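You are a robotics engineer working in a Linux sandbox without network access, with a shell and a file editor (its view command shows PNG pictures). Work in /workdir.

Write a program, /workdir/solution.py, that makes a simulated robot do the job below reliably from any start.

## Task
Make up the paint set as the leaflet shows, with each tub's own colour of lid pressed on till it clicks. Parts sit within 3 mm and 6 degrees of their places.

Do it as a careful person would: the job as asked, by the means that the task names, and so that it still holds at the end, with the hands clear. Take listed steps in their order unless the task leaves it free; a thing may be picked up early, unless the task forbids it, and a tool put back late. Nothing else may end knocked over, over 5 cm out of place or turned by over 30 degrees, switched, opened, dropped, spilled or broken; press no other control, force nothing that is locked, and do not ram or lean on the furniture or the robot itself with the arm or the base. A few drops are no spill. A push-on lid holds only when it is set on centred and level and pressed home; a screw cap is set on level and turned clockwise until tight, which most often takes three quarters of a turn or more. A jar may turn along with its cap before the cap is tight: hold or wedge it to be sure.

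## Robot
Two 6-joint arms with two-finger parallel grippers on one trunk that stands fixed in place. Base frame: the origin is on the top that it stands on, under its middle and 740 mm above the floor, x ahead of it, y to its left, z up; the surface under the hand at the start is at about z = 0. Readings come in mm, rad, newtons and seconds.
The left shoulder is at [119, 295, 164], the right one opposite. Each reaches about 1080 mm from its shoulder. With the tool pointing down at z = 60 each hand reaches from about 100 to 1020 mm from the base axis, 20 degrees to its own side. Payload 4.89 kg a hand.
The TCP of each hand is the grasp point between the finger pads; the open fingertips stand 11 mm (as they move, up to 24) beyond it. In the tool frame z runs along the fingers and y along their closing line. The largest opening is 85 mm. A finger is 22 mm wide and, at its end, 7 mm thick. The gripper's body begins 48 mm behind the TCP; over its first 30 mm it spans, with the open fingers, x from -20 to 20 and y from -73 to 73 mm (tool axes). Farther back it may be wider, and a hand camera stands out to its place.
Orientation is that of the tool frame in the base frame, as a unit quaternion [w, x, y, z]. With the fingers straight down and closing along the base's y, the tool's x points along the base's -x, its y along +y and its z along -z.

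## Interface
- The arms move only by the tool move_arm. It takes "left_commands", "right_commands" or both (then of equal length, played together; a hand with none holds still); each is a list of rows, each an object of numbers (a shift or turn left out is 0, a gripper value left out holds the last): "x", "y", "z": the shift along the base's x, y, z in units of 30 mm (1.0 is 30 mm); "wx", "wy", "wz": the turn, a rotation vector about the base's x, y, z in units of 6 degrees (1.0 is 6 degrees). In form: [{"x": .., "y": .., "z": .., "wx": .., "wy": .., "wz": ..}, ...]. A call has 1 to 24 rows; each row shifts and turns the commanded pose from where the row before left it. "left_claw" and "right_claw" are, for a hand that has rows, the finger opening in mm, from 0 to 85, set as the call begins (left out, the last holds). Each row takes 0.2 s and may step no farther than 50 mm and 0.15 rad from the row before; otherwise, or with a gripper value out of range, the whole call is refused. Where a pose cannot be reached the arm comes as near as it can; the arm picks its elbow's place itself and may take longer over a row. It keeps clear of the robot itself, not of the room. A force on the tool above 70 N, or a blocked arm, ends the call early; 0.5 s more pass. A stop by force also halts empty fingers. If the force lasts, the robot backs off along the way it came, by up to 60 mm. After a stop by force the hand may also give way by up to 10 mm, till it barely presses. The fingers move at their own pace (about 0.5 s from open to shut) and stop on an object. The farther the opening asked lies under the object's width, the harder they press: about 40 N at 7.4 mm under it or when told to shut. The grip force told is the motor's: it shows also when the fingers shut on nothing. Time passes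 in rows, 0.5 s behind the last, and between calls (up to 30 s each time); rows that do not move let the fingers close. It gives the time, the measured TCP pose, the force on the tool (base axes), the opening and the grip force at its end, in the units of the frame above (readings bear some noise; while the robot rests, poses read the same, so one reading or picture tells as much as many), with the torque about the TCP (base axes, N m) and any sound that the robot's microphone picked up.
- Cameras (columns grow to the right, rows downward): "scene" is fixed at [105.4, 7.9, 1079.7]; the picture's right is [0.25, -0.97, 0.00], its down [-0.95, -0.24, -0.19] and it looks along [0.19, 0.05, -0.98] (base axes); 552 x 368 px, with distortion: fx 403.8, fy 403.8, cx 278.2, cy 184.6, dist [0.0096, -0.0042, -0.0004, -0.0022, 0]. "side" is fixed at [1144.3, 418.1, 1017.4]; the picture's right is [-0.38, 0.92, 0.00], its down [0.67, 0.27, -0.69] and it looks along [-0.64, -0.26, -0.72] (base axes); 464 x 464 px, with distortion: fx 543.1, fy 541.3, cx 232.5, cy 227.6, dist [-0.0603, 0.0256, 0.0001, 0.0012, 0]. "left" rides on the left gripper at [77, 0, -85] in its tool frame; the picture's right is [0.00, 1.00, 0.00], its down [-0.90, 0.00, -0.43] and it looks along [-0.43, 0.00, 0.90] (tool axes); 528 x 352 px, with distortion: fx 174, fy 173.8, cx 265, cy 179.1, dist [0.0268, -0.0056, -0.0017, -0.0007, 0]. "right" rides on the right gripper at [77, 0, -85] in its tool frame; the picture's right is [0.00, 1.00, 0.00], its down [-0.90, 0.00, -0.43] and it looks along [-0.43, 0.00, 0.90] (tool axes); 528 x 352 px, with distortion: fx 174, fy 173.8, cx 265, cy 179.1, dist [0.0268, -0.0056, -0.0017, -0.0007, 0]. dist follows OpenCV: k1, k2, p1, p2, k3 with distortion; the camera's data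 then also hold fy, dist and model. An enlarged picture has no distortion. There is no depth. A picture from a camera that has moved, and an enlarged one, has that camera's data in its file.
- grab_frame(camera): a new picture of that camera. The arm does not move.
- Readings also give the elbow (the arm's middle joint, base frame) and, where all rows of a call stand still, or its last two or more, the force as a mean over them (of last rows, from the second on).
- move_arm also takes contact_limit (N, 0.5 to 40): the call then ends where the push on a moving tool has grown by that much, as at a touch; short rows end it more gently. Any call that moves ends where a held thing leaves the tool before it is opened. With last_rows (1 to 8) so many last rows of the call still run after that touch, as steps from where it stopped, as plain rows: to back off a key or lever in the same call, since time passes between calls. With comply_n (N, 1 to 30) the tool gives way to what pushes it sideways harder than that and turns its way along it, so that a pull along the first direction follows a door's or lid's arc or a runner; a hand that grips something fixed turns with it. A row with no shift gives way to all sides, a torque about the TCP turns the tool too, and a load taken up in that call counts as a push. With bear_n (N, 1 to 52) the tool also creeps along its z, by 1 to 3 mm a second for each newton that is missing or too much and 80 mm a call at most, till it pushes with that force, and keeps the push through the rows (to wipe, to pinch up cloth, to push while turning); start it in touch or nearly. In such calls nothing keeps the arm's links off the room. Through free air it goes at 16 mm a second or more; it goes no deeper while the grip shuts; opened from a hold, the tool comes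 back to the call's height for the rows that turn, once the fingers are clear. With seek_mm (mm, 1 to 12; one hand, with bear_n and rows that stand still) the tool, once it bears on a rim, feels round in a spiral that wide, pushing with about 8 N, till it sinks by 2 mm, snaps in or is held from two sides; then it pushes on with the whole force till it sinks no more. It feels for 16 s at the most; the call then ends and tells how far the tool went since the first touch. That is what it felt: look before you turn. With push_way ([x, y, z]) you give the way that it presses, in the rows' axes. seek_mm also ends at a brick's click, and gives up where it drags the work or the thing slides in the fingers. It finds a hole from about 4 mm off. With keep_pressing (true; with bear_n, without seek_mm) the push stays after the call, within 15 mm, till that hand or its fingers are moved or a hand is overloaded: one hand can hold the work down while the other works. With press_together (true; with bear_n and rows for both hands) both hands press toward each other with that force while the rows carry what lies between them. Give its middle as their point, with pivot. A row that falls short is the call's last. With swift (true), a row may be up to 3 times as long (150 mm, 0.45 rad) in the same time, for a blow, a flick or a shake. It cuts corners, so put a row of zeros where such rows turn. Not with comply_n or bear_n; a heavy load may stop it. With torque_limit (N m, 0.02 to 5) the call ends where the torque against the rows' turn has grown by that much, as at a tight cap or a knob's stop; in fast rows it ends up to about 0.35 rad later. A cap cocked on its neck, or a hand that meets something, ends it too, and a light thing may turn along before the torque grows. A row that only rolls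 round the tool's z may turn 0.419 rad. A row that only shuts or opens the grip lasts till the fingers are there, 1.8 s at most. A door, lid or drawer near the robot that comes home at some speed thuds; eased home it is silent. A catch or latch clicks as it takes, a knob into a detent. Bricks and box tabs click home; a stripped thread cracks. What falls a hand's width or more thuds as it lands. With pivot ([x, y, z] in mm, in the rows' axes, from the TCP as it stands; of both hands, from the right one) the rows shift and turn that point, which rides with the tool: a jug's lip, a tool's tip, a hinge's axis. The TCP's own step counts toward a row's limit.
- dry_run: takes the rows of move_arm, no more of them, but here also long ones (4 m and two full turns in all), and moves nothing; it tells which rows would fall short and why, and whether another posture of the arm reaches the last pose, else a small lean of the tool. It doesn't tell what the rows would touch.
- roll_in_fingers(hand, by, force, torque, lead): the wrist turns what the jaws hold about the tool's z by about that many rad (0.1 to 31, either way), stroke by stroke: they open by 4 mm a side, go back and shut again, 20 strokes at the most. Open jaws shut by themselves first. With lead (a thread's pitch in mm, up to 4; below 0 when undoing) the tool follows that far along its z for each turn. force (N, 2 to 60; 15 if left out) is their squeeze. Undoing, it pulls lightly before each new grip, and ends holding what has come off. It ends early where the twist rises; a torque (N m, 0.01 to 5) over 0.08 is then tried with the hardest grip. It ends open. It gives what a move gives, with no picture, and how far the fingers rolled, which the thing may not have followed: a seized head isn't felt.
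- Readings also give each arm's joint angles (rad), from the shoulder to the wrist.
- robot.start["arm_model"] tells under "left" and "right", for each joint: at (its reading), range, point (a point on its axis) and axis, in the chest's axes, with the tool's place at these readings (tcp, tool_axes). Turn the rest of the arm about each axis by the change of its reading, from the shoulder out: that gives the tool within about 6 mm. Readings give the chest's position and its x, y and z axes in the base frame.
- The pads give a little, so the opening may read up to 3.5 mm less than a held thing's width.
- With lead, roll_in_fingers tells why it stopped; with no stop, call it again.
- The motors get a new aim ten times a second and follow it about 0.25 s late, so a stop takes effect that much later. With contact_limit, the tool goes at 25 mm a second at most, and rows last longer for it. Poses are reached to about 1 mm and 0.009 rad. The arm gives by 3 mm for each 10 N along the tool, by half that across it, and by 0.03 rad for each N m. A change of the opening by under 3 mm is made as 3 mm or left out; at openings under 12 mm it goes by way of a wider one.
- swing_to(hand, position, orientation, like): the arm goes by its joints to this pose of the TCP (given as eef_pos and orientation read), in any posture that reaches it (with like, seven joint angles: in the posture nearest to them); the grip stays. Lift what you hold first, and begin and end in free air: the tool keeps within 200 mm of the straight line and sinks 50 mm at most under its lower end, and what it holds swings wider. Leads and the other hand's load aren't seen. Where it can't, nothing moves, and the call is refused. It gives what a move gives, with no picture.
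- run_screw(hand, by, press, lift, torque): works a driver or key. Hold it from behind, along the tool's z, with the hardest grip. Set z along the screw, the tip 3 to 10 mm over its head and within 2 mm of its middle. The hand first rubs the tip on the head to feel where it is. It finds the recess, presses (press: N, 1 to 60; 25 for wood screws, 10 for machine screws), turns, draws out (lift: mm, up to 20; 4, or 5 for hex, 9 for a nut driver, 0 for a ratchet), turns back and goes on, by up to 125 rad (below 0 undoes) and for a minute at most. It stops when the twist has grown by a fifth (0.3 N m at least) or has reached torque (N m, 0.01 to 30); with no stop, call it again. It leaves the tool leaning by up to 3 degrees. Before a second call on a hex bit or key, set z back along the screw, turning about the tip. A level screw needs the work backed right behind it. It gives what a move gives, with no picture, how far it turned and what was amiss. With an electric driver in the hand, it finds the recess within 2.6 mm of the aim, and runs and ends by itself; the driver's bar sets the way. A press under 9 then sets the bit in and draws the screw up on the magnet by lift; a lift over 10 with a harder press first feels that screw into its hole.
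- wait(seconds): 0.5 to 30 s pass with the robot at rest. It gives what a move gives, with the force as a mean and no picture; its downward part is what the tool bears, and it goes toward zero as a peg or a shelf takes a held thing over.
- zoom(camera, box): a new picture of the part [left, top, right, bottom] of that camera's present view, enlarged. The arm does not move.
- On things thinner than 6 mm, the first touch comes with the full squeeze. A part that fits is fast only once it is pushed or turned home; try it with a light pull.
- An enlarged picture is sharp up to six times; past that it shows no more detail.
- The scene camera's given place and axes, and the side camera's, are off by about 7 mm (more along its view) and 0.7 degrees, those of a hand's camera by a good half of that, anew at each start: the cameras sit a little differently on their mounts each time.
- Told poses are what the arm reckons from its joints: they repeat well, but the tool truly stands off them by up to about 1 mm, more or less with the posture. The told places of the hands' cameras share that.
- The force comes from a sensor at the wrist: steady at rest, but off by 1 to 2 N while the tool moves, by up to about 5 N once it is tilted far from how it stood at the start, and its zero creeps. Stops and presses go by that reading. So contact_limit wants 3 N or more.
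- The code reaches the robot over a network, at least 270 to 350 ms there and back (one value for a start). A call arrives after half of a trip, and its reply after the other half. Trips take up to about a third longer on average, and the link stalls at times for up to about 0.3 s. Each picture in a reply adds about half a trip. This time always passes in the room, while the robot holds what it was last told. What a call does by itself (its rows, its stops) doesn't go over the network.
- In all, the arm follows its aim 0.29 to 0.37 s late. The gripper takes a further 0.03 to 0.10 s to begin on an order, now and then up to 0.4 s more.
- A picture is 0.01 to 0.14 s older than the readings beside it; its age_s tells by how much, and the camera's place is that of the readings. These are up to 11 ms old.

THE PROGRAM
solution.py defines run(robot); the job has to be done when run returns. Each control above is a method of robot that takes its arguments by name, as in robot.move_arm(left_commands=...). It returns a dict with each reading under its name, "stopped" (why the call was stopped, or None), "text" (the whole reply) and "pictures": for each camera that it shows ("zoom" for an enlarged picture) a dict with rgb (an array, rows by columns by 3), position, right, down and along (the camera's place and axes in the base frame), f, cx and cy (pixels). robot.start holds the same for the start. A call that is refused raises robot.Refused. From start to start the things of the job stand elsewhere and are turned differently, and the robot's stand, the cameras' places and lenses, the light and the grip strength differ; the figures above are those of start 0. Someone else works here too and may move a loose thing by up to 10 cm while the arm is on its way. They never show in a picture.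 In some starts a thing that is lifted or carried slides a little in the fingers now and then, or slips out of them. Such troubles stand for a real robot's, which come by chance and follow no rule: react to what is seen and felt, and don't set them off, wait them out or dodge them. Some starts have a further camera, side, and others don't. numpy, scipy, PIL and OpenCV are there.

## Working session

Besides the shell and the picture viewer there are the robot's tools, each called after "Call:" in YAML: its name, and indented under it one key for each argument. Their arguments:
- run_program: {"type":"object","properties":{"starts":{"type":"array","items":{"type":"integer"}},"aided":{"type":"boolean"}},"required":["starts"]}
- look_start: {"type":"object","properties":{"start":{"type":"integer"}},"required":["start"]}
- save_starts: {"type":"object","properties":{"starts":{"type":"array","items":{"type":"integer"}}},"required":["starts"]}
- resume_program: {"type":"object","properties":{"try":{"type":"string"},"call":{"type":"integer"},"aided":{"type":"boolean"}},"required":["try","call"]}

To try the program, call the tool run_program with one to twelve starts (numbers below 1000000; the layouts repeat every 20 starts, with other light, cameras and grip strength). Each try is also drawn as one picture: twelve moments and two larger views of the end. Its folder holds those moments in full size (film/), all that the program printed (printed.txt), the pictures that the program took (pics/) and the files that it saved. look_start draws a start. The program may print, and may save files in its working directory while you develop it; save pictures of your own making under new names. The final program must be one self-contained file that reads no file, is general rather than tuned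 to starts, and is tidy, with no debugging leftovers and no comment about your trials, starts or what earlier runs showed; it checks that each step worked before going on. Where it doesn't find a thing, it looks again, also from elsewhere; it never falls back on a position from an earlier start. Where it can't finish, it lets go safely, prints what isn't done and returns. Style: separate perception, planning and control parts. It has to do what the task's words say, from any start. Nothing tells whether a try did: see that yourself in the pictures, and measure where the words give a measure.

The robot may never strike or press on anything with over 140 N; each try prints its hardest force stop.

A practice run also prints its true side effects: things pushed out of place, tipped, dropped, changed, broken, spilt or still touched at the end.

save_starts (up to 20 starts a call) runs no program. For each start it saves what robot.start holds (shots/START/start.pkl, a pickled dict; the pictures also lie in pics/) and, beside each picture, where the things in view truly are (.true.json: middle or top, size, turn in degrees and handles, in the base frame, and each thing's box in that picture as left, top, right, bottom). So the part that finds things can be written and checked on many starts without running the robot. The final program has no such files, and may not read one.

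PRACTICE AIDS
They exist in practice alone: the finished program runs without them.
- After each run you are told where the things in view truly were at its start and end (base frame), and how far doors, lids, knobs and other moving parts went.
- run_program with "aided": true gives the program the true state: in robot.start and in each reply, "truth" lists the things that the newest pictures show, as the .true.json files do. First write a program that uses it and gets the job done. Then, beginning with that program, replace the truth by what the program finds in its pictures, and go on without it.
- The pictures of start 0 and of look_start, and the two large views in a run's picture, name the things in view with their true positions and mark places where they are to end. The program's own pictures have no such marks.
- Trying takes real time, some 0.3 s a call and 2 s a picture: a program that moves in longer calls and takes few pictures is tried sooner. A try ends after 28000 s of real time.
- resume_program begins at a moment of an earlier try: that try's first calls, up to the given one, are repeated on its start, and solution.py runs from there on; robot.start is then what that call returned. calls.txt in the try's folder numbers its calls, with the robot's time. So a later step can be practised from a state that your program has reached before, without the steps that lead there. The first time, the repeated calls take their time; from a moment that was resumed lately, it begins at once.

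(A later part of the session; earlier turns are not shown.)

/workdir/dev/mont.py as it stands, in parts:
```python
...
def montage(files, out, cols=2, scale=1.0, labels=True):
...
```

View /workdir/tmp/m2.png

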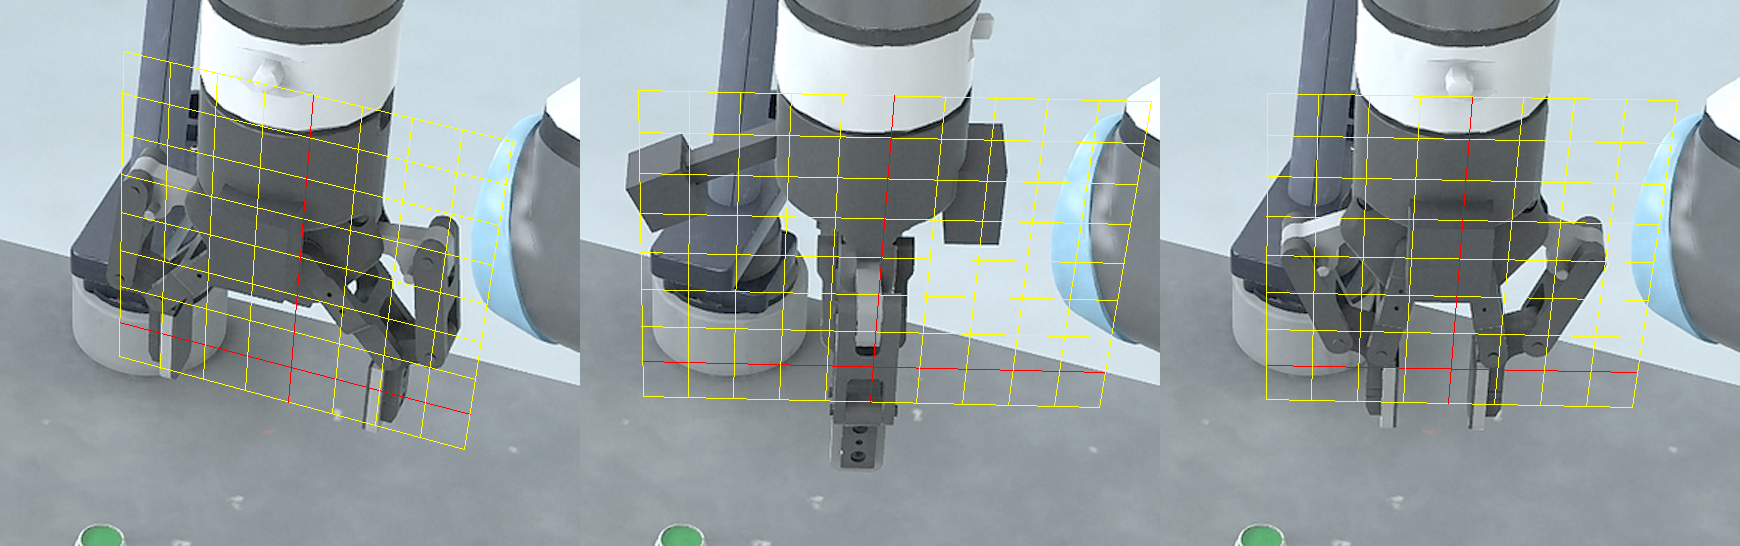

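View /workdir/tmp/m1.png

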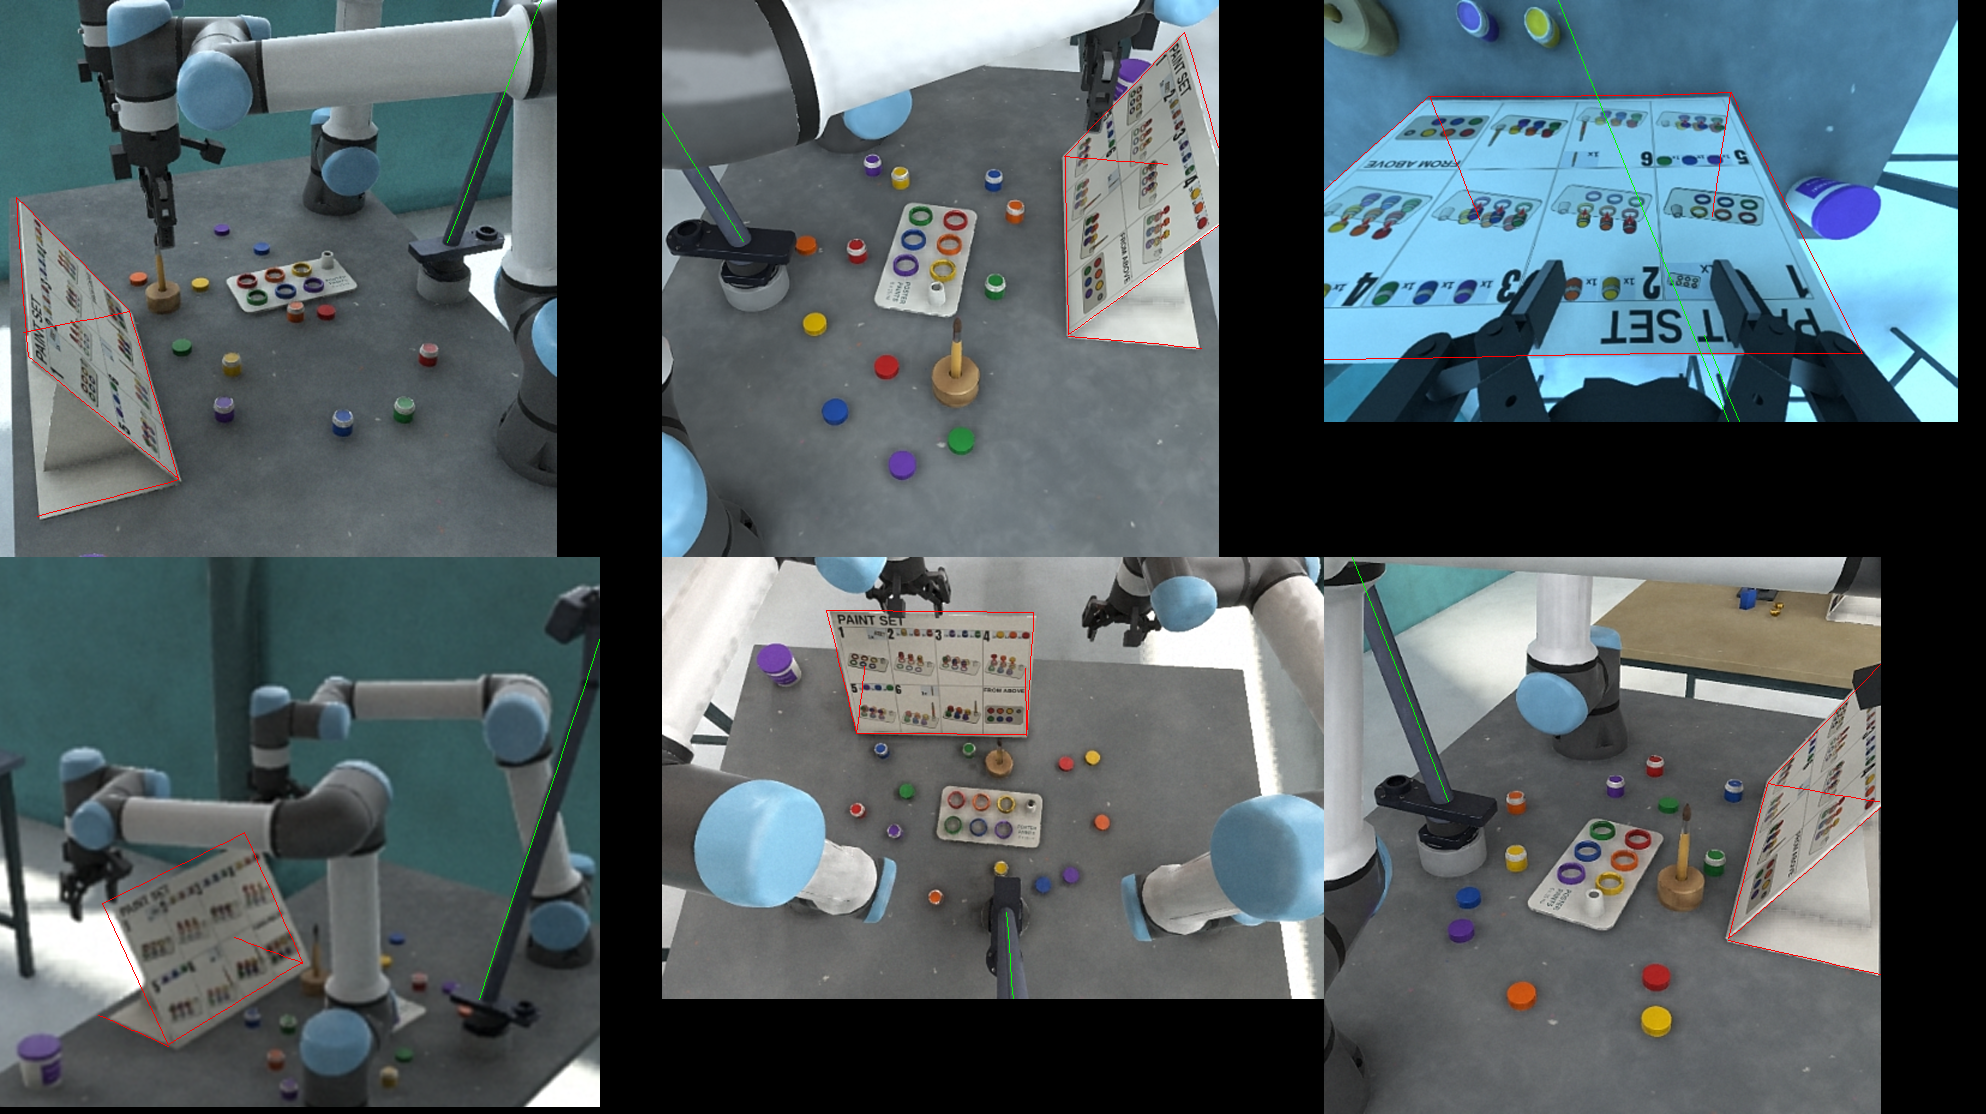

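```bash
cd /workdir; ls; ls dev runs; cat dev/base.py; cat dev/util.py
```

```text
dev
pics
runs
shots
solution.py
start0
tmp
dev:
base.py
col1.py
geo1.py
geo2.py
geo3.py
geo4.py
mont.py
ov1.py
room.py
util.py

runs:
002_start0
003_start9
004_start0
006_start0
007_start0
import numpy as np, time, pickle
from scipy.spatial.transform import Rotation as Rot
np.set_printoptions(precision=2, suppress=True, linewidth=200)
def Rq(q): return Rot.from_quat([q[1],q[2],q[3],q[0]]).as_matrix()
def qR(R):
    q=Rot.from_matrix(R).as_quat(); return [float(q[3]),float(q[0]),float(q[1]),float(q[2])]
def down(yaw,tilt=0):
    return Rot.from_euler('z',yaw,degrees=True).as_matrix()@np.diag([-1.,1,-1])@Rot.from_euler('y',tilt,degrees=True).as_matrix()
def row(d=(0,0,0),w=(0,0,0)):
    return dict(x=float(d[0])/30,y=float(d[1])/30,z=float(d[2])/30,wx=float(np.degrees(w[0]))/6,wy=float(np.degrees(w[1]))/6,wz=float(np.degrees(w[2]))/6)
class X:
    def __init__(s,robot): s.r=robot; s.last=robot.start; s.truth={t['name']:t for t in robot.start.get('truth',[])}
    def upd(s,r):
        if 'left_eef_pos' in r: s.last=r
        for t in r.get('truth',[]): s.truth[t['name']]=t
        return r
    def pose(s,h): return np.array(s.last[h+'_eef_pos'],float),Rq(s.last[h+'_orientation'])
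    def show(s,h,tag=''):
        l=s.last; print(tag,'t',l['t'],l[h+'_eef_pos'],l[h+'_orientation'],'F',l[h+'_ft_force'],'T',l[h+'_ft_torque'],'gap',l[h+'_finger_gap'],l[h+'_gripper_force'],'q',l[h+'_joint angles'],'stopped',l['stopped'], {k:v for k,v in l.items() if not k.startswith(('left','right','chest')) and k not in('t','text','stopped','pictures','truth','arm_model')})
    def rows(s,h,p,R,step=45,turn=0.14):
        p0,R0=s.pose(h)
        if R is None: R=R0
        d=np.array(p,float)-p0; w=Rot.from_matrix(R@R0.T).as_rotvec()
        n=int(max(1,np.ceil(np.linalg.norm(d)/step),np.ceil(np.linalg.norm(w)/turn)))
        return [row(d/n,w/n)]*n
    def go(s,h,p,R=None,claw=None,step=45,still=0,**kw):
        rs=s.rows(h,p,R,step)+[row()]*still
        while rs:
            a={h+'_commands':rs[:24]}; rs=rs[24:]
            if claw is not None: a[h+'_claw']=claw
            r=s.upd(s.r.move_arm(**a,**kw))
            if r['stopped']: break
        return r
    def hold(s,h,n=1,claw=None,**kw):
        a={h+'_commands':[row()]*n}
        if claw is not None: a[h+'_claw']=claw
        return s.upd(s.r.move_arm(**a,**kw))
    def dry(s,h,way):
        p0,R0=s.pose(h); rs=[]
        for p,R in way:
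            rs.append(row(np.array(p,float)-p0,Rot.from_matrix(R@R0.T).as_rotvec())); p0,R0=np.array(p,float),R
        return s.r.dry_run(**{h+'_commands':rs})
CAM_P=np.array([77.,0,-85]); _a=np.radians(25.5)
CAM_R=np.array([[0,1,0],[-np.cos(_a),0,-np.sin(_a)],[-np.sin(_a),0,np.cos(_a)]]).T
LOG=[]
def zoom_at(x,h,P,zoomf,tag=''):
    p,R=x.pose(h); c=(R@CAM_R).T@(np.array(P,float)-(p+R@CAM_P))
    u,v=265+174*c[0]/c[2],179+174*c[1]/c[2]; w,hh=264/zoomf,176/zoomf
    u=np.clip(u,w,528-w); v=np.clip(v,hh,352-hh)
    r=x.upd(x.r.zoom(camera=h,box=[int(round(u-w)),int(round(v-hh)),int(round(u+w)),int(round(v+hh))]))
    LOG.append(dict(tag=tag,hand=h,pos=p,R=R,pic=r['pictures']['zoom'],gap=x.last[h+'_finger_gap'],q=x.last[h+'_joint angles'],truth=r.get('truth')))
    return r
def zoom_fixed(x,cam,P,zoomf,tag=''):
    p=x.r.start['pictures'][cam]; d=np.array(P,float)-p['position']; H,W=p['rgb'].shape[:2]
    u,v=p['cx']+p['f']*(d@p['right'])/(d@p['along']),p['cy']+p['f']*(d@p['down'])/(d@p['along']); w,hh=W/2/zoomf,H/2/zoomf
    u=np.clip(u,w,W-w); v=np.clip(v,hh,H-hh)
    r=x.upd(x.r.zoom(camera=cam,box=[int(round(u-w)),int(round(v-hh)),int(round(u+w)),int(round(v+hh))]))
    LOG.append(dict(tag=tag,hand=cam,pic=r['pictures']['zoom'],state={k:v for k,v in x.last.items() if k.startswith(('left','right'))}))
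def aim(P,yaw,tilt,dist,off=0):
    """tool pose whose camera looks at P from dist, 'off' degrees above the optical axis"""
    R=down(yaw,tilt); d=R@CAM_R@np.array([0,-np.sin(np.radians(off)),np.cos(np.radians(off))])
    return np.array(P,float)-d*dist-R@CAM_P,R
def save(): pickle.dump(LOG,open('log.pkl','wb'))
import pickle, json, numpy as np, cv2, glob, os
np.set_printoptions(precision=3, suppress=True, linewidth=160)
def start(s): return pickle.load(open(f'/workdir/shots/{s}/start.pkl','rb'))
def truth(s):
    T={}
    for f in glob.glob(f'/workdir/shots/{s}/pics/*.true.json'):
        for t in json.load(open(f))['things']: T[t['name']]=t
    return T
def loadpic(png):
    p=json.load(open(png[:-4]+'.json'))
    for k in ('position','right','down','along','dist'):
        if k in p: p[k]=np.array(p[k],float)
    p['rgb']=cv2.imread(png)[:,:,::-1].copy()
    return p
def proj(p,X):
    X=np.atleast_2d(np.asarray(X,float))-p['position']
    z=X@p['along']; x=X@p['right']/z; y=X@p['down']/z
    if 'dist' in p:
        k1,k2,p1,p2,k3=p['dist']; r=x*x+y*y; g=1+k1*r+k2*r*r+k3*r**3
        x,y=x*g+2*p1*x*y+p2*(r+2*x*x), y*g+p1*(r+2*y*y)+2*p2*x*y
    return np.c_[p['cx']+p['f']*x, p['cy']+p.get('fy',p['f'])*y]
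def ray(p,uv):
    uv=np.atleast_2d(np.asarray(uv,float))
    K=np.array([[p['f'],0,p['cx']],[0,p.get('fy',p['f']),p['cy']],[0,0,1]])
    n=cv2.undistortPoints(uv[:,None,:],K,np.array(p.get('dist',np.zeros(5)),float))[:,0]
    d=n[:,:1]*p['right']+n[:,1:]*p['down']+p['along']
    return d/np.linalg.norm(d,axis=1,keepdims=True)
def hit(p,uv,z):
    d=ray(p,uv); return p['position']+d*((z-p['position'][2])/d[:,2])[:,None]
def tri(obs):
    A=np.zeros((3,3)); b=np.zeros(3)
    for p,uv in obs:
        d=ray(p,uv)[0]; M=np.eye(3)-np.outer(d,d); A+=M; b+=M@p['position']
    return np.linalg.solve(A,b)
```

```bash
cd /workdir; cat dev/geo2.py; cat dev/mont.py; cat solution.py | tail -80
```

```text
import sys; sys.path.insert(0,'/workdir/dev')
from util import *
from mont import montage
from scipy.optimize import least_squares
from scipy.spatial.transform import Rotation as Rot
from scipy import ndimage as ndi
L=pickle.load(open('/workdir/runs/004_start0/log.pkl','rb'))
_a=np.radians(25.5)
CAM_R=np.array([[0,1,0],[-np.cos(_a),0,-np.sin(_a)],[-np.sin(_a),0,np.cos(_a)]]).T
def campose(l,m,use='tcp'):
    p=l['pic']; Rc=np.c_[p['right'],p['down'],p['along']]; U,_,V=np.linalg.svd(Rc); Rc=U@V
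    Rt=Rc@CAM_R.T
    C=l['pos']+Rt@(np.array([77,0,-85.])+m[:3]) if use=='tcp' else p['position']+Rt@m[:3]
    return C,Rc@Rot.from_rotvec(np.radians(m[3:6])).as_matrix()
def pj(l,cam,X):
    c=(X-cam[0])@cam[1]; p=l['pic']; return c[:,:2]/c[:,2:]*p['f']+[p['cx'],p['cy']]
def chroma(rgb):
    r=rgb.astype(np.float32); return r-r.mean(2,keepdims=True)
def search(img,uv,n,Lh,pol=0):
    s=np.arange(-Lh-1,Lh+1.01,0.5); P=uv[:,None]+n[:,None]*s[None,:,None]
    v=cv2.remap(img,P[...,0].astype(np.float32),P[...,1].astype(np.float32),cv2.INTER_LINEAR)
    d=v[:,2:]-v[:,:-2]
    g=np.linalg.norm(d,axis=2) if d.ndim==3 else (d*pol if pol else abs(d))
    k=g[:,1:-1].argmax(1)+1; i=np.arange(len(k)); a,b,c=g[i,k-1],g[i,k],g[i,k+1]
    off=s[k+1]+0.25*(a-c)/np.minimum(a-2*b+c,-1e-6).clip(None,-1e-6)
    ok=(b>=a)&(b>=c)&(P.min((1,2))>1)&(P[...,0].max(1)<img.shape[1]-2)&(P[...,1].max(1)<img.shape[0]-2)
    return uv+n*off[:,None],b*ok
TH=np.linspace(0,2*np.pi,72,endpoint=False); U=np.c_[np.cos(TH),np.sin(TH),0*TH]
def fit(views,P0,circles,Ls,use='tcp',prior={},show=None):
    names=list(P0); x=np.array([P0[k] for k in names],float)
    def D(x): return dict(zip(names,x))
    def M(d): return np.array([d['m%d'%i] for i in range(6)])
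    for Lh in Ls:
        d=D(x); obs=[]
        for vi,l in enumerate(views):
            cam=campose(l,M(d),use)
            if 'ch' not in l:
                sm=cv2.GaussianBlur(l['pic']['rgb'].astype(np.float32),(0,0),0.8); l['sm']=sm; l['ch']=np.linalg.norm(chroma(sm),axis=2)
            for ci,(c,r,side,kind,pol) in enumerate(circles(d,l)):
                X=c+r*U; uv=pj(l,cam,X); t=np.roll(uv,-1,0)-np.roll(uv,1,0); n=np.c_[t[:,1],-t[:,0]]; n/=np.linalg.norm(n,axis=1,keepdims=True)
                n*=np.sign(((uv-uv.mean(0))*n).sum(1))[:,None]
                v=cam[0]-X; facing=(v*U).sum(1)/np.linalg.norm(v,axis=1)
                q,w=search(l[kind],uv,n,Lh*l['pic']['f']/np.linalg.norm(c-cam[0]),pol)
                ok=(w>2.5)&side(facing)
                if ok.sum()>3: obs.append((vi,ci,ok,q[ok],n[ok]))
        def res(x,parts=False):
            d=D(x); cams=[campose(l,M(d),use) for l in views]; cs=[circles(d,l) for l in views]; out=[]
            for vi,ci,ok,q,n in obs:
                c,r=cs[vi][ci][:2]; l=views[vi]
                out.append(((pj(l,cams[vi],c+r*U[ok])-q)*n).sum(1)*np.linalg.norm(c-cams[vi][0])/l['pic']['f'])
            if parts: return out
            return np.concatenate(out+[np.array([(d[k]-m)/s*0.15 for k,(m,s) in prior.items()])])
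        r=least_squares(res,x,loss='cauchy',f_scale=max(0.1,Lh/6)); x=r.x
    parts=res(x,True); a=np.concatenate(parts)
    print(use,'n',len(a),'med',np.median(abs(a)).round(3),{k:round(v,2) for k,v in D(x).items()})
    print(' per view',[round(float(np.median(abs(np.concatenate([p for p,o in zip(parts,obs) if o[0]==vi]+[[0]])))),2) for vi in range(len(views))])
    if show:
        ims=[]; d=D(x)
        for vi,l in enumerate(views):
            im=l['pic']['rgb'][:,:,::-1].copy(); cam=campose(l,M(d),use)
            for c,r,*_ in circles(d,l):
                for u in pj(l,cam,c+r*U): cv2.circle(im,tuple((u*16).astype(int)),8,(255,0,255),-1,cv2.LINE_AA,4)
            ims.append(im)
        montage(ims[show],'/workdir/tmp/m1.png',3)
    return {k:float(v) for k,v in D(x).items()}
far=lambda f:f<-0.03; near=lambda f:f>0.03; allv=lambda f:f<9
if __name__=='__main__':
    V=[l for l in L if l['hand']=='left']
    def rings(d,l):
        R=Rot.from_euler('z',d['yaw'],degrees=True).as_matrix(); out=[]
        for i in (-1,0,1):
            for j in (-1,1):
                c=np.array([d['x'],d['y'],0])+R@[i*d['px'],j*d['py']/2,0]
                out+=[(c+[0,0,d['zt']],d['ro'],far,'ch',-1),(c+[0,0,d['zb']],d['ro'],lambda f:f>0.35,'ch',-1),(c+[0,0,d['zi']],d['ri'],near,'ch',1),(c+[0,0,d['zb']],d['ri'],lambda f:f<-0.35,'ch',1)]
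        return out
    P=dict(x=327,y=199,yaw=1,px=56,py=56,ro=20.5,ri=16.5,zt=15,zb=5,zi=13,m0=0,m1=0,m2=0,m3=0,m4=0,m5=0)
    P=fit(V[:9],P,rings,[6,5,3,2],prior=dict(zb=(5,0.1),zt=(15,.1),zi=(13,.1),ro=(20.5,.1),ri=(16.5,.1)))
    P=fit(V,P,rings,[2,1.5,1],prior=dict(zb=(5,1)),show=slice(6,15))
    fit(V,P,rings,[1.5,1],use='cam',prior=dict(zb=(5,1)))
    pickle.dump(P,open('/workdir/tmp/P.pkl','wb'))
import sys, cv2, numpy as np
def montage(files, out, cols=2, scale=1.0, labels=True):
    ims=[]
    for f in files:
        im = cv2.imread(f) if isinstance(f,str) else f
        if im is None: continue
        if scale!=1: im=cv2.resize(im,None,fx=scale,fy=scale,interpolation=cv2.INTER_CUBIC if scale>1 else cv2.INTER_AREA)
        if labels and isinstance(f,str): cv2.putText(im,f[-34:],(4,14),0,0.45,(0,255,255),1)
        ims.append(im)
    h=max(i.shape[0] for i in ims); w=max(i.shape[1] for i in ims)
    rows=(len(ims)+cols-1)//cols
    M=np.zeros((rows*h,cols*w,3),np.uint8)
    for k,i in enumerate(ims):
        r,c=divmod(k,cols); M[r*h:r*h+i.shape[0],c*w:c*w+i.shape[1]]=i
    cv2.imwrite(out,M)
if __name__=='__main__':
    montage(sys.argv[4:],sys.argv[1],int(sys.argv[2]),float(sys.argv[3]))
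            r=s.upd(s.r.move_arm(**a,**kw))
            if r['stopped']: break
        return r
    def hold(s,h,n=1,claw=None,**kw):
        a={h+'_commands':[row()]*n}
        if claw is not None: a[h+'_claw']=claw
        return s.upd(s.r.move_arm(**a,**kw))
    def dry(s,h,way):
        p0,R0=s.pose(h); rs=[]
        for p,R in way:
            rs.append(row(np.array(p,float)-p0,Rot.from_matrix(R@R0.T).as_rotvec())); p0,R0=np.array(p,float),R
        return s.r.dry_run(**{h+'_commands':rs})
CAM_P=np.array([77.,0,-85]); _a=np.radians(25.5)
CAM_R=np.array([[0,1,0],[-np.cos(_a),0,-np.sin(_a)],[-np.sin(_a),0,np.cos(_a)]]).T
LOG=[]
def zoom_at(x,h,P,zoomf,tag=''):
    p,R=x.pose(h); c=(R@CAM_R).T@(np.array(P,float)-(p+R@CAM_P))
    u,v=265+174*c[0]/c[2],179+174*c[1]/c[2]; w,hh=264/zoomf,176/zoomf
    u=np.clip(u,w,528-w); v=np.clip(v,hh,352-hh)
    r=x.upd(x.r.zoom(camera=h,box=[int(round(u-w)),int(round(v-hh)),int(round(u+w)),int(round(v+hh))]))
    LOG.append(dict(tag=tag,hand=h,pos=p,R=R,pic=r['pictures']['zoom'],gap=x.last[h+'_finger_gap'],q=x.last[h+'_joint angles'],truth=r.get('truth')))
    return r
def zoom_fixed(x,cam,P,zoomf,tag=''):
    p=x.r.start['pictures'][cam]; d=np.array(P,float)-p['position']; H,W=p['rgb'].shape[:2]
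    u,v=p['cx']+p['f']*(d@p['right'])/(d@p['along']),p['cy']+p['f']*(d@p['down'])/(d@p['along']); w,hh=W/2/zoomf,H/2/zoomf
    u=np.clip(u,w,W-w); v=np.clip(v,hh,H-hh)
    r=x.upd(x.r.zoom(camera=cam,box=[int(round(u-w)),int(round(v-hh)),int(round(u+w)),int(round(v+hh))]))
    LOG.append(dict(tag=tag,hand=cam,pic=r['pictures']['zoom'],state={k:v for k,v in x.last.items() if k.startswith(('left','right'))}))
def aim(P,yaw,tilt,dist,off=0):
    """tool pose whose camera looks at P from dist, 'off' degrees above the optical axis"""
    R=down(yaw,tilt); d=R@CAM_R@np.array([0,-np.sin(np.radians(off)),np.cos(np.radians(off))])
    return np.array(P,float)-d*dist-R@CAM_P,R
def save(): pickle.dump(LOG,open('log.pkl','wb'))
def run(robot):
    x=X(robot); T={k:np.array(v['centre']) for k,v in x.truth.items()}
    x.go('right',[559,-48,420]); x.go('right',[450,-520,420])
    h='left'
    def tr(*names):
        x.upd(robot.grab_frame(camera='scene')); print('   ',[(n,x.truth[n]['centre'],x.truth[n]['tilt'],x.truth[n]['foot_top_z']) for n in names])
    def inhand(tag,dz=20,zf=4):
        p,R=x.pose(h); zoom_at(x,h,p+R@[0,0,dz],zf,tag)
    def sh(tag):
        l=x.last; print(tag,l['t'],l[h+'_eef_pos'],'F',l[h+'_ft_force'],'gap',l[h+'_finger_gap'],l[h+'_gripper_force'],[s for s in l['text'].split('\n') if not s.startswith(('left_','right_','chest','t:','left joints'))])
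    def at(p,R=None,**k):
        x.go(h,p,R,still=2,**k); e=[x.pose(h)[0]-p]
        for i in range(2): x.go(h,p,R,still=2); e.append(x.pose(h)[0]-p)
        print('      err',*e)
    O=np.array([332.84,197.85,0]); Rh=Rot.from_euler('z',1.46,degrees=True).as_matrix()
    off=np.array([0,-0.5,0])
    x.go(h,[400,300,250])
    for col,rxy,mode in (('blue',[0,-30,0],'steps'),('orange',[0,30,0],'bear'),('green',[-58,-30,0],'top')):
        ring=O+Rh@rxy
        P=T[col+' paint tub']*[1,1,0]+off
        x.go(h,P+[0,0,120],down(0),claw=50); at(P+[0,0,35]); x.hold(h,3,claw=22); sh('grip tub')
        x.go(h,P+[0,0,85]); inhand('tub1')
        x.go(h,ring+[0,0,85]); at(ring+[0,0,58])
        x.go(h,ring+[0,0,40],step=3,contact_limit=5); sh('seated')
        x.hold(h,3,claw=44); x.go(h,ring+[0,0,120])
        P=T[col+' tub lid']*[1,1,0]+off
        if col=='orange': P=T['purple tub lid']*[1,1,0]+off; col='purple'
        x.go(h,P+[0,0,120],down(0),claw=50); at(P+[0,0,25.5]); inhand('open lid'); x.hold(h,3,claw=24); sh('grip lid'); inhand('lid0')
        x.go(h,P+[0,0,90]); inhand('lid1'); tr(col+' tub lid')
        x.go(h,ring+[0,0,90]); at(ring+[0,0,69]); inhand('lid over tub',35,3); sh('over')
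        r=x.go(h,ring+[0,0,50],step=2,contact_limit=4); sh('touch'); inhand('lid touch'); tr(col+' tub lid')
        if mode=='steps':
            for i in range(14):
                r=x.upd(robot.move_arm(left_commands=[row([0,0,-1]),row(),row()])); sh('press')
                if x.last['left_ft_force'][2]>33: break
        if mode=='bear':
            x.hold(h,10,bear_n=30); sh('bear')
        inhand('lid pressed'); tr(col+' tub lid')
        x.hold(h,3,claw=46); sh('open'); x.go(h,ring+[0,0,90]); tr(col+' tub lid','paint holder')
        P=ring+[0,0,35]
        for yaw,tilt,dist,o in ((-30,0,200,25.5),(-70,-30,200,5)):
            p,R=aim(P,yaw,tilt,dist,o); x.go(h,p,R,still=2,claw=85); zoom_at(x,h,P,6,'closed '+mode)
        x.go(h,[380,150,150],down(0))
        if mode=='top':
            x.go(h,ring+[0,0,75],claw=10,still=4); x.go(h,ring+[0,0,55],step=2,contact_limit=4); sh('top touch')
            x.hold(h,10,bear_n=30); sh('bear'); x.go(h,ring+[0,0,120]); tr(col+' tub lid')
    save()
```

```bash
cd /workdir; python3 dev/mont.py tmp/m1.png 3 1.0 shots/{0,1,2,3,4,5,6,7,8}/pics/000_scene.png; ls shots/0 shots/0/pics runs/007_start0 runs/006_start0/pics | head -80; cat shots/0/pics/000_scene.true.json | head -c 2500
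```

```text
runs/006_start0/pics:
000_left.json
000_left.png
000_right.json
000_right.png
000_scene.json
000_scene.png
000_side.json
000_side.png
013_zoom.json
013_zoom.png
016_zoom.json
016_zoom.png
018_zoom.json
018_zoom.png
021_zoom.json
021_zoom.png
023_zoom.json
023_zoom.png
027_zoom.json
027_zoom.png
030_zoom.json
030_zoom.png
032_zoom.json
032_zoom.png
035_zoom.json
035_zoom.png
037_zoom.json
037_zoom.png
044_zoom.json
044_zoom.png
046_zoom.json
046_zoom.png
048_zoom.json
048_zoom.png
050_scene.json
050_scene.png
054_zoom.json
054_zoom.png
057_zoom.json
057_zoom.png
058_scene.json
058_scene.png
061_scene.json
061_scene.png
066_zoom.json
066_zoom.png
068_zoom.json
068_zoom.png
070_zoom.json
070_zoom.png
071_scene.json
071_scene.png
076_zoom.json
076_zoom.png
078_zoom.json
078_zoom.png
079_scene.json
079_scene.png
095_zoom.json
095_zoom.png
096_scene.json
096_scene.png
099_scene.json
099_scene.png
101_zoom.json
101_zoom.png
103_zoom.json
103_zoom.png
107_zoom.json
107_zoom.png
110_zoom.json
110_zoom.png
113_zoom.json
113_zoom.png
115_zoom.json
115_zoom.png
116_zoom.json
116_zoom.png
117_scene.json
{"time_s": 0.0, "things": [{"name": "paint holder", "centre": [357.0, 199.0, 19.0], "size": [236.0, 128.0, 38.0], "yaw": 1.0, "tilt": 0, "foot_top_z": [0.0, 38.0], "box": [202, 108, 266, 197]}, {"name": "red paint tub", "centre": [303.0, 316.0, 15.0], "size": [31.0, 31.0, 30.0], "yaw": 59.0, "tilt": 0, "foot_top_z": [0.0, 30.0], "box": [181, 153, 194, 166]}, {"name": "orange paint tub", "centre": [378.0, -35.0, 15.0], "size": [31.0, 31.0, 30.0], "yaw": 112.0, "tilt": 0, "foot_top_z": [0.0, 30.0], "box": [314, 159, 326, 172]}, {"name": "yellow paint tub", "centre": [442.0, 307.0, 15.0], "size": [31.0, 31.0, 30.0], "yaw": -9.0, "tilt": 0, "foot_top_z": [0.0, 30.0], "box": [199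, 107, 211, 120]}, {"name": "green paint tub", "centre": [222.0, 56.0, 15.0], "size": [31.0, 31.0, 30.0], "yaw": -45.0, "tilt": 0, "foot_top_z": [0.0, 30.0], "box": [267, 205, 278, 218]}, {"name": "blue paint tub", "centre": [509.0, 329.0, 15.0], "size": [31.0, 31.0, 30.0], "yaw": -153.0, "tilt": 0, "foot_top_z": [0.0, 30.0], "box": [198, 82, 211, 96]}, {"name": "purple paint tub", "centre": [189.0, 285.0, 15.0], "size": [31.0, 31.0, 30.0], "yaw": -6.0, "tilt": 0, "foot_top_z": [0.0, 30.0], "box": [183, 196, 193, 209]}, {"name": "chubby brush", "centre": [491.0, -42.0, 83.0], "size": [13.0, 13.0, 149.0], "yaw": -88.0, "tilt": 0, "foot_top_z": [8.0, 157.0], "box": [330, 107, 340, 127]}, {"name": "red tub lid", "centre": [527.0, -210.0, 6.0], "size": [34.0, 34.0, 12.0], "yaw": 110.0, "tilt": 0, "foot_top_z": [0.0, 12.0], "box": [386, 124, 399, 137]}, {"name": "orange tub lid", "centre": [437.0, -266.0, 6.0], "size": [34.0, 34.0, 12.0], "yaw": -3.0, "tilt": 0, "foot_top_z": [0.0, 12.0], "box": [399, 160, 413, 173]}, {"name": "yellow tub lid", "centre": [299.0, -255.0, 6.0], "size": [34.0, 34.0, 12.0], "yaw": -93.0, "tilt": 0, "foot_top_z": [0.0, 12.0], "box": [386, 206, 399, 220]}, {"name": "green tub lid", "centre": [465.0, -119.0, 6.0], "size": [34.0, 34.0, 12.0], "yaw": -68.0, "tilt": 0, "foot_top_z": [0.0, 12.0], "box": [350, 136, 363, 150]}, {"name": "blue tub lid", "centre": [266.0, -15.0, 6.0], "size": [34.0, 34.0, 12.0], "yaw": -130.0, "tilt": 0, "foot_top_z": [0.0, 12.0], "box": [296, 197, 309, 210]}, {"name": "purple tub lid", "centre": [372.0, -126.0, 6.0], "size": [34.0, 34.0, 12.0], "yaw": -69.0, "tilt": 0, "foot_top_z": [0.0, 12.0], "box": [344, 169, 358, 182]}, {"name": "brush block", "centre": [491.0, -42.0, 18.0], "size": [64.0, 64.0, 35.0], "yaw": -88.0, "tilt":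 0, "foot_
```

View /workdir/tmp/m1.png

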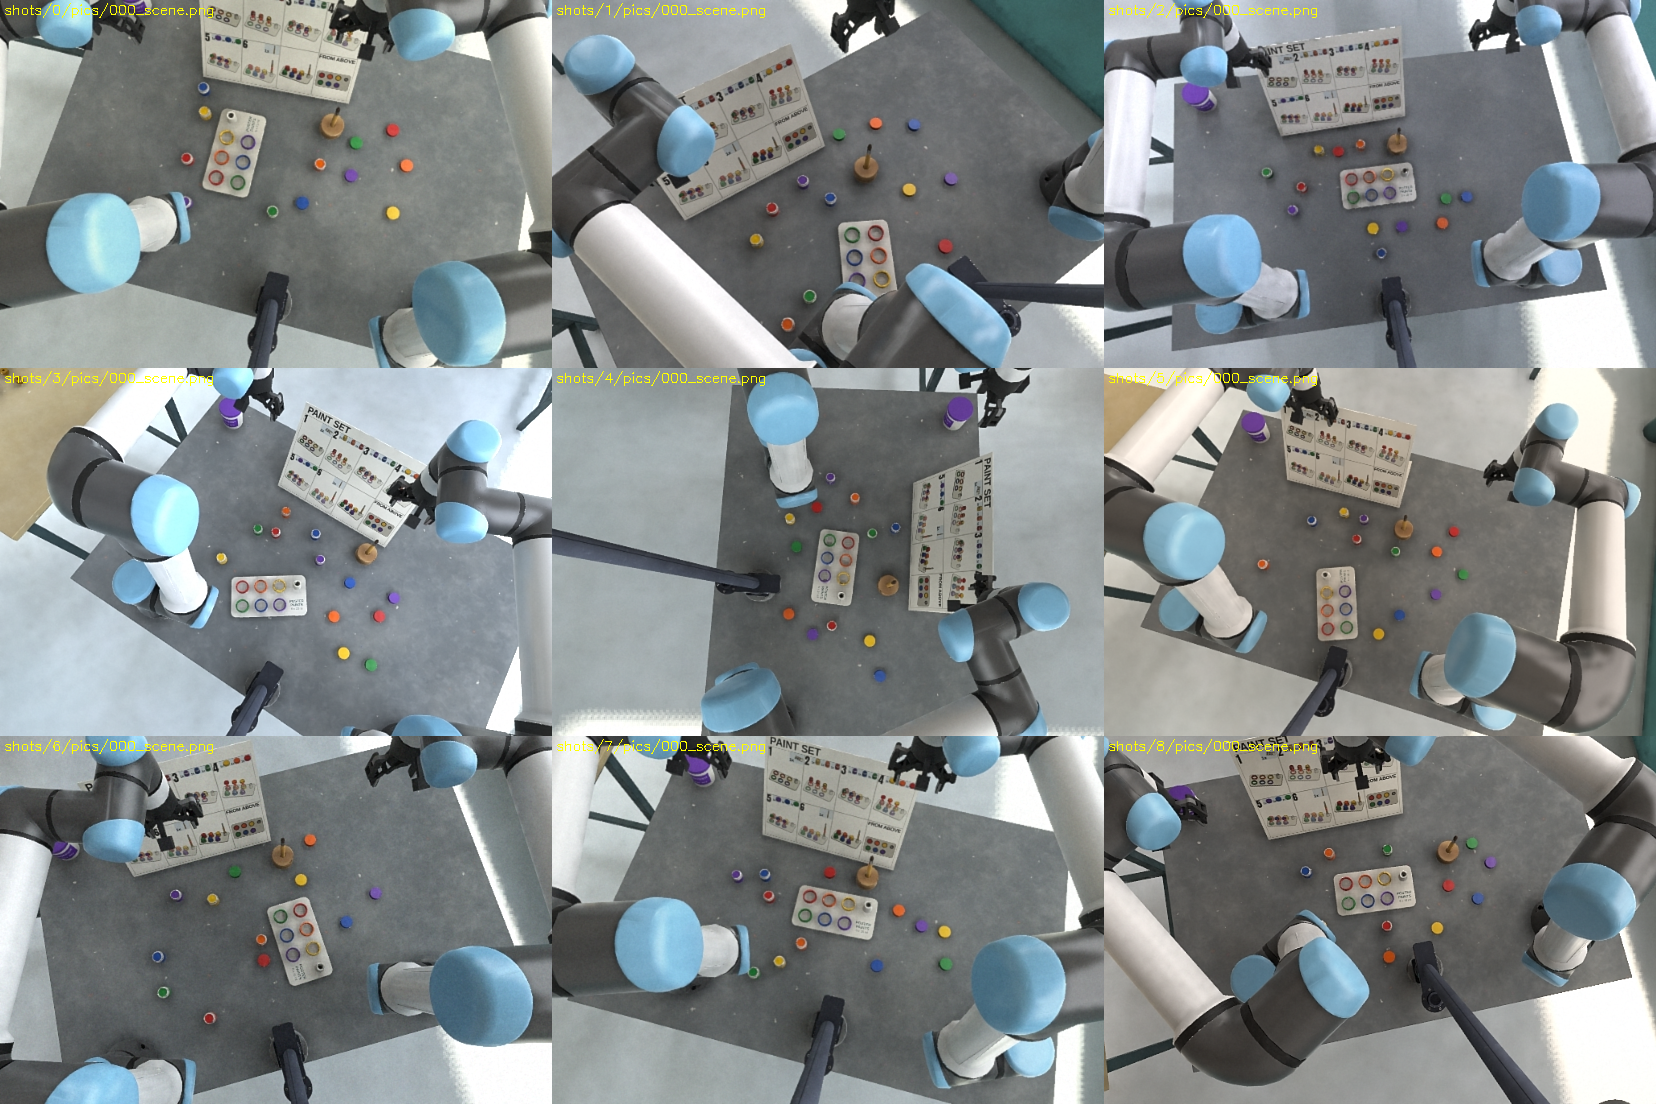

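```bash
cd /workdir; cat > tmp/v.py <<'E'
import sys; sys.path.insert(0,'dev')
from util import *
from mont import montage
for run in ('004','006','007'):
    L=pickle.load(open(f'runs/{run}_start0/log.pkl','rb'))
    ims=[]
    for i,l in enumerate(L):
        im=l['pic']['rgb'][:,:,::-1].copy()
        cv2.putText(im,f"{i} {l['tag']} {l['hand']} f{l['pic']['f']:.0f}",(4,20),0,0.7,(0,255,255),2); ims.append(im)
    montage(ims,f'tmp/L{run}.png',6,0.55)
    print(run,len(L))
E
python3 tmp/v.py
```

```text
004 28
006 30
007 27
```

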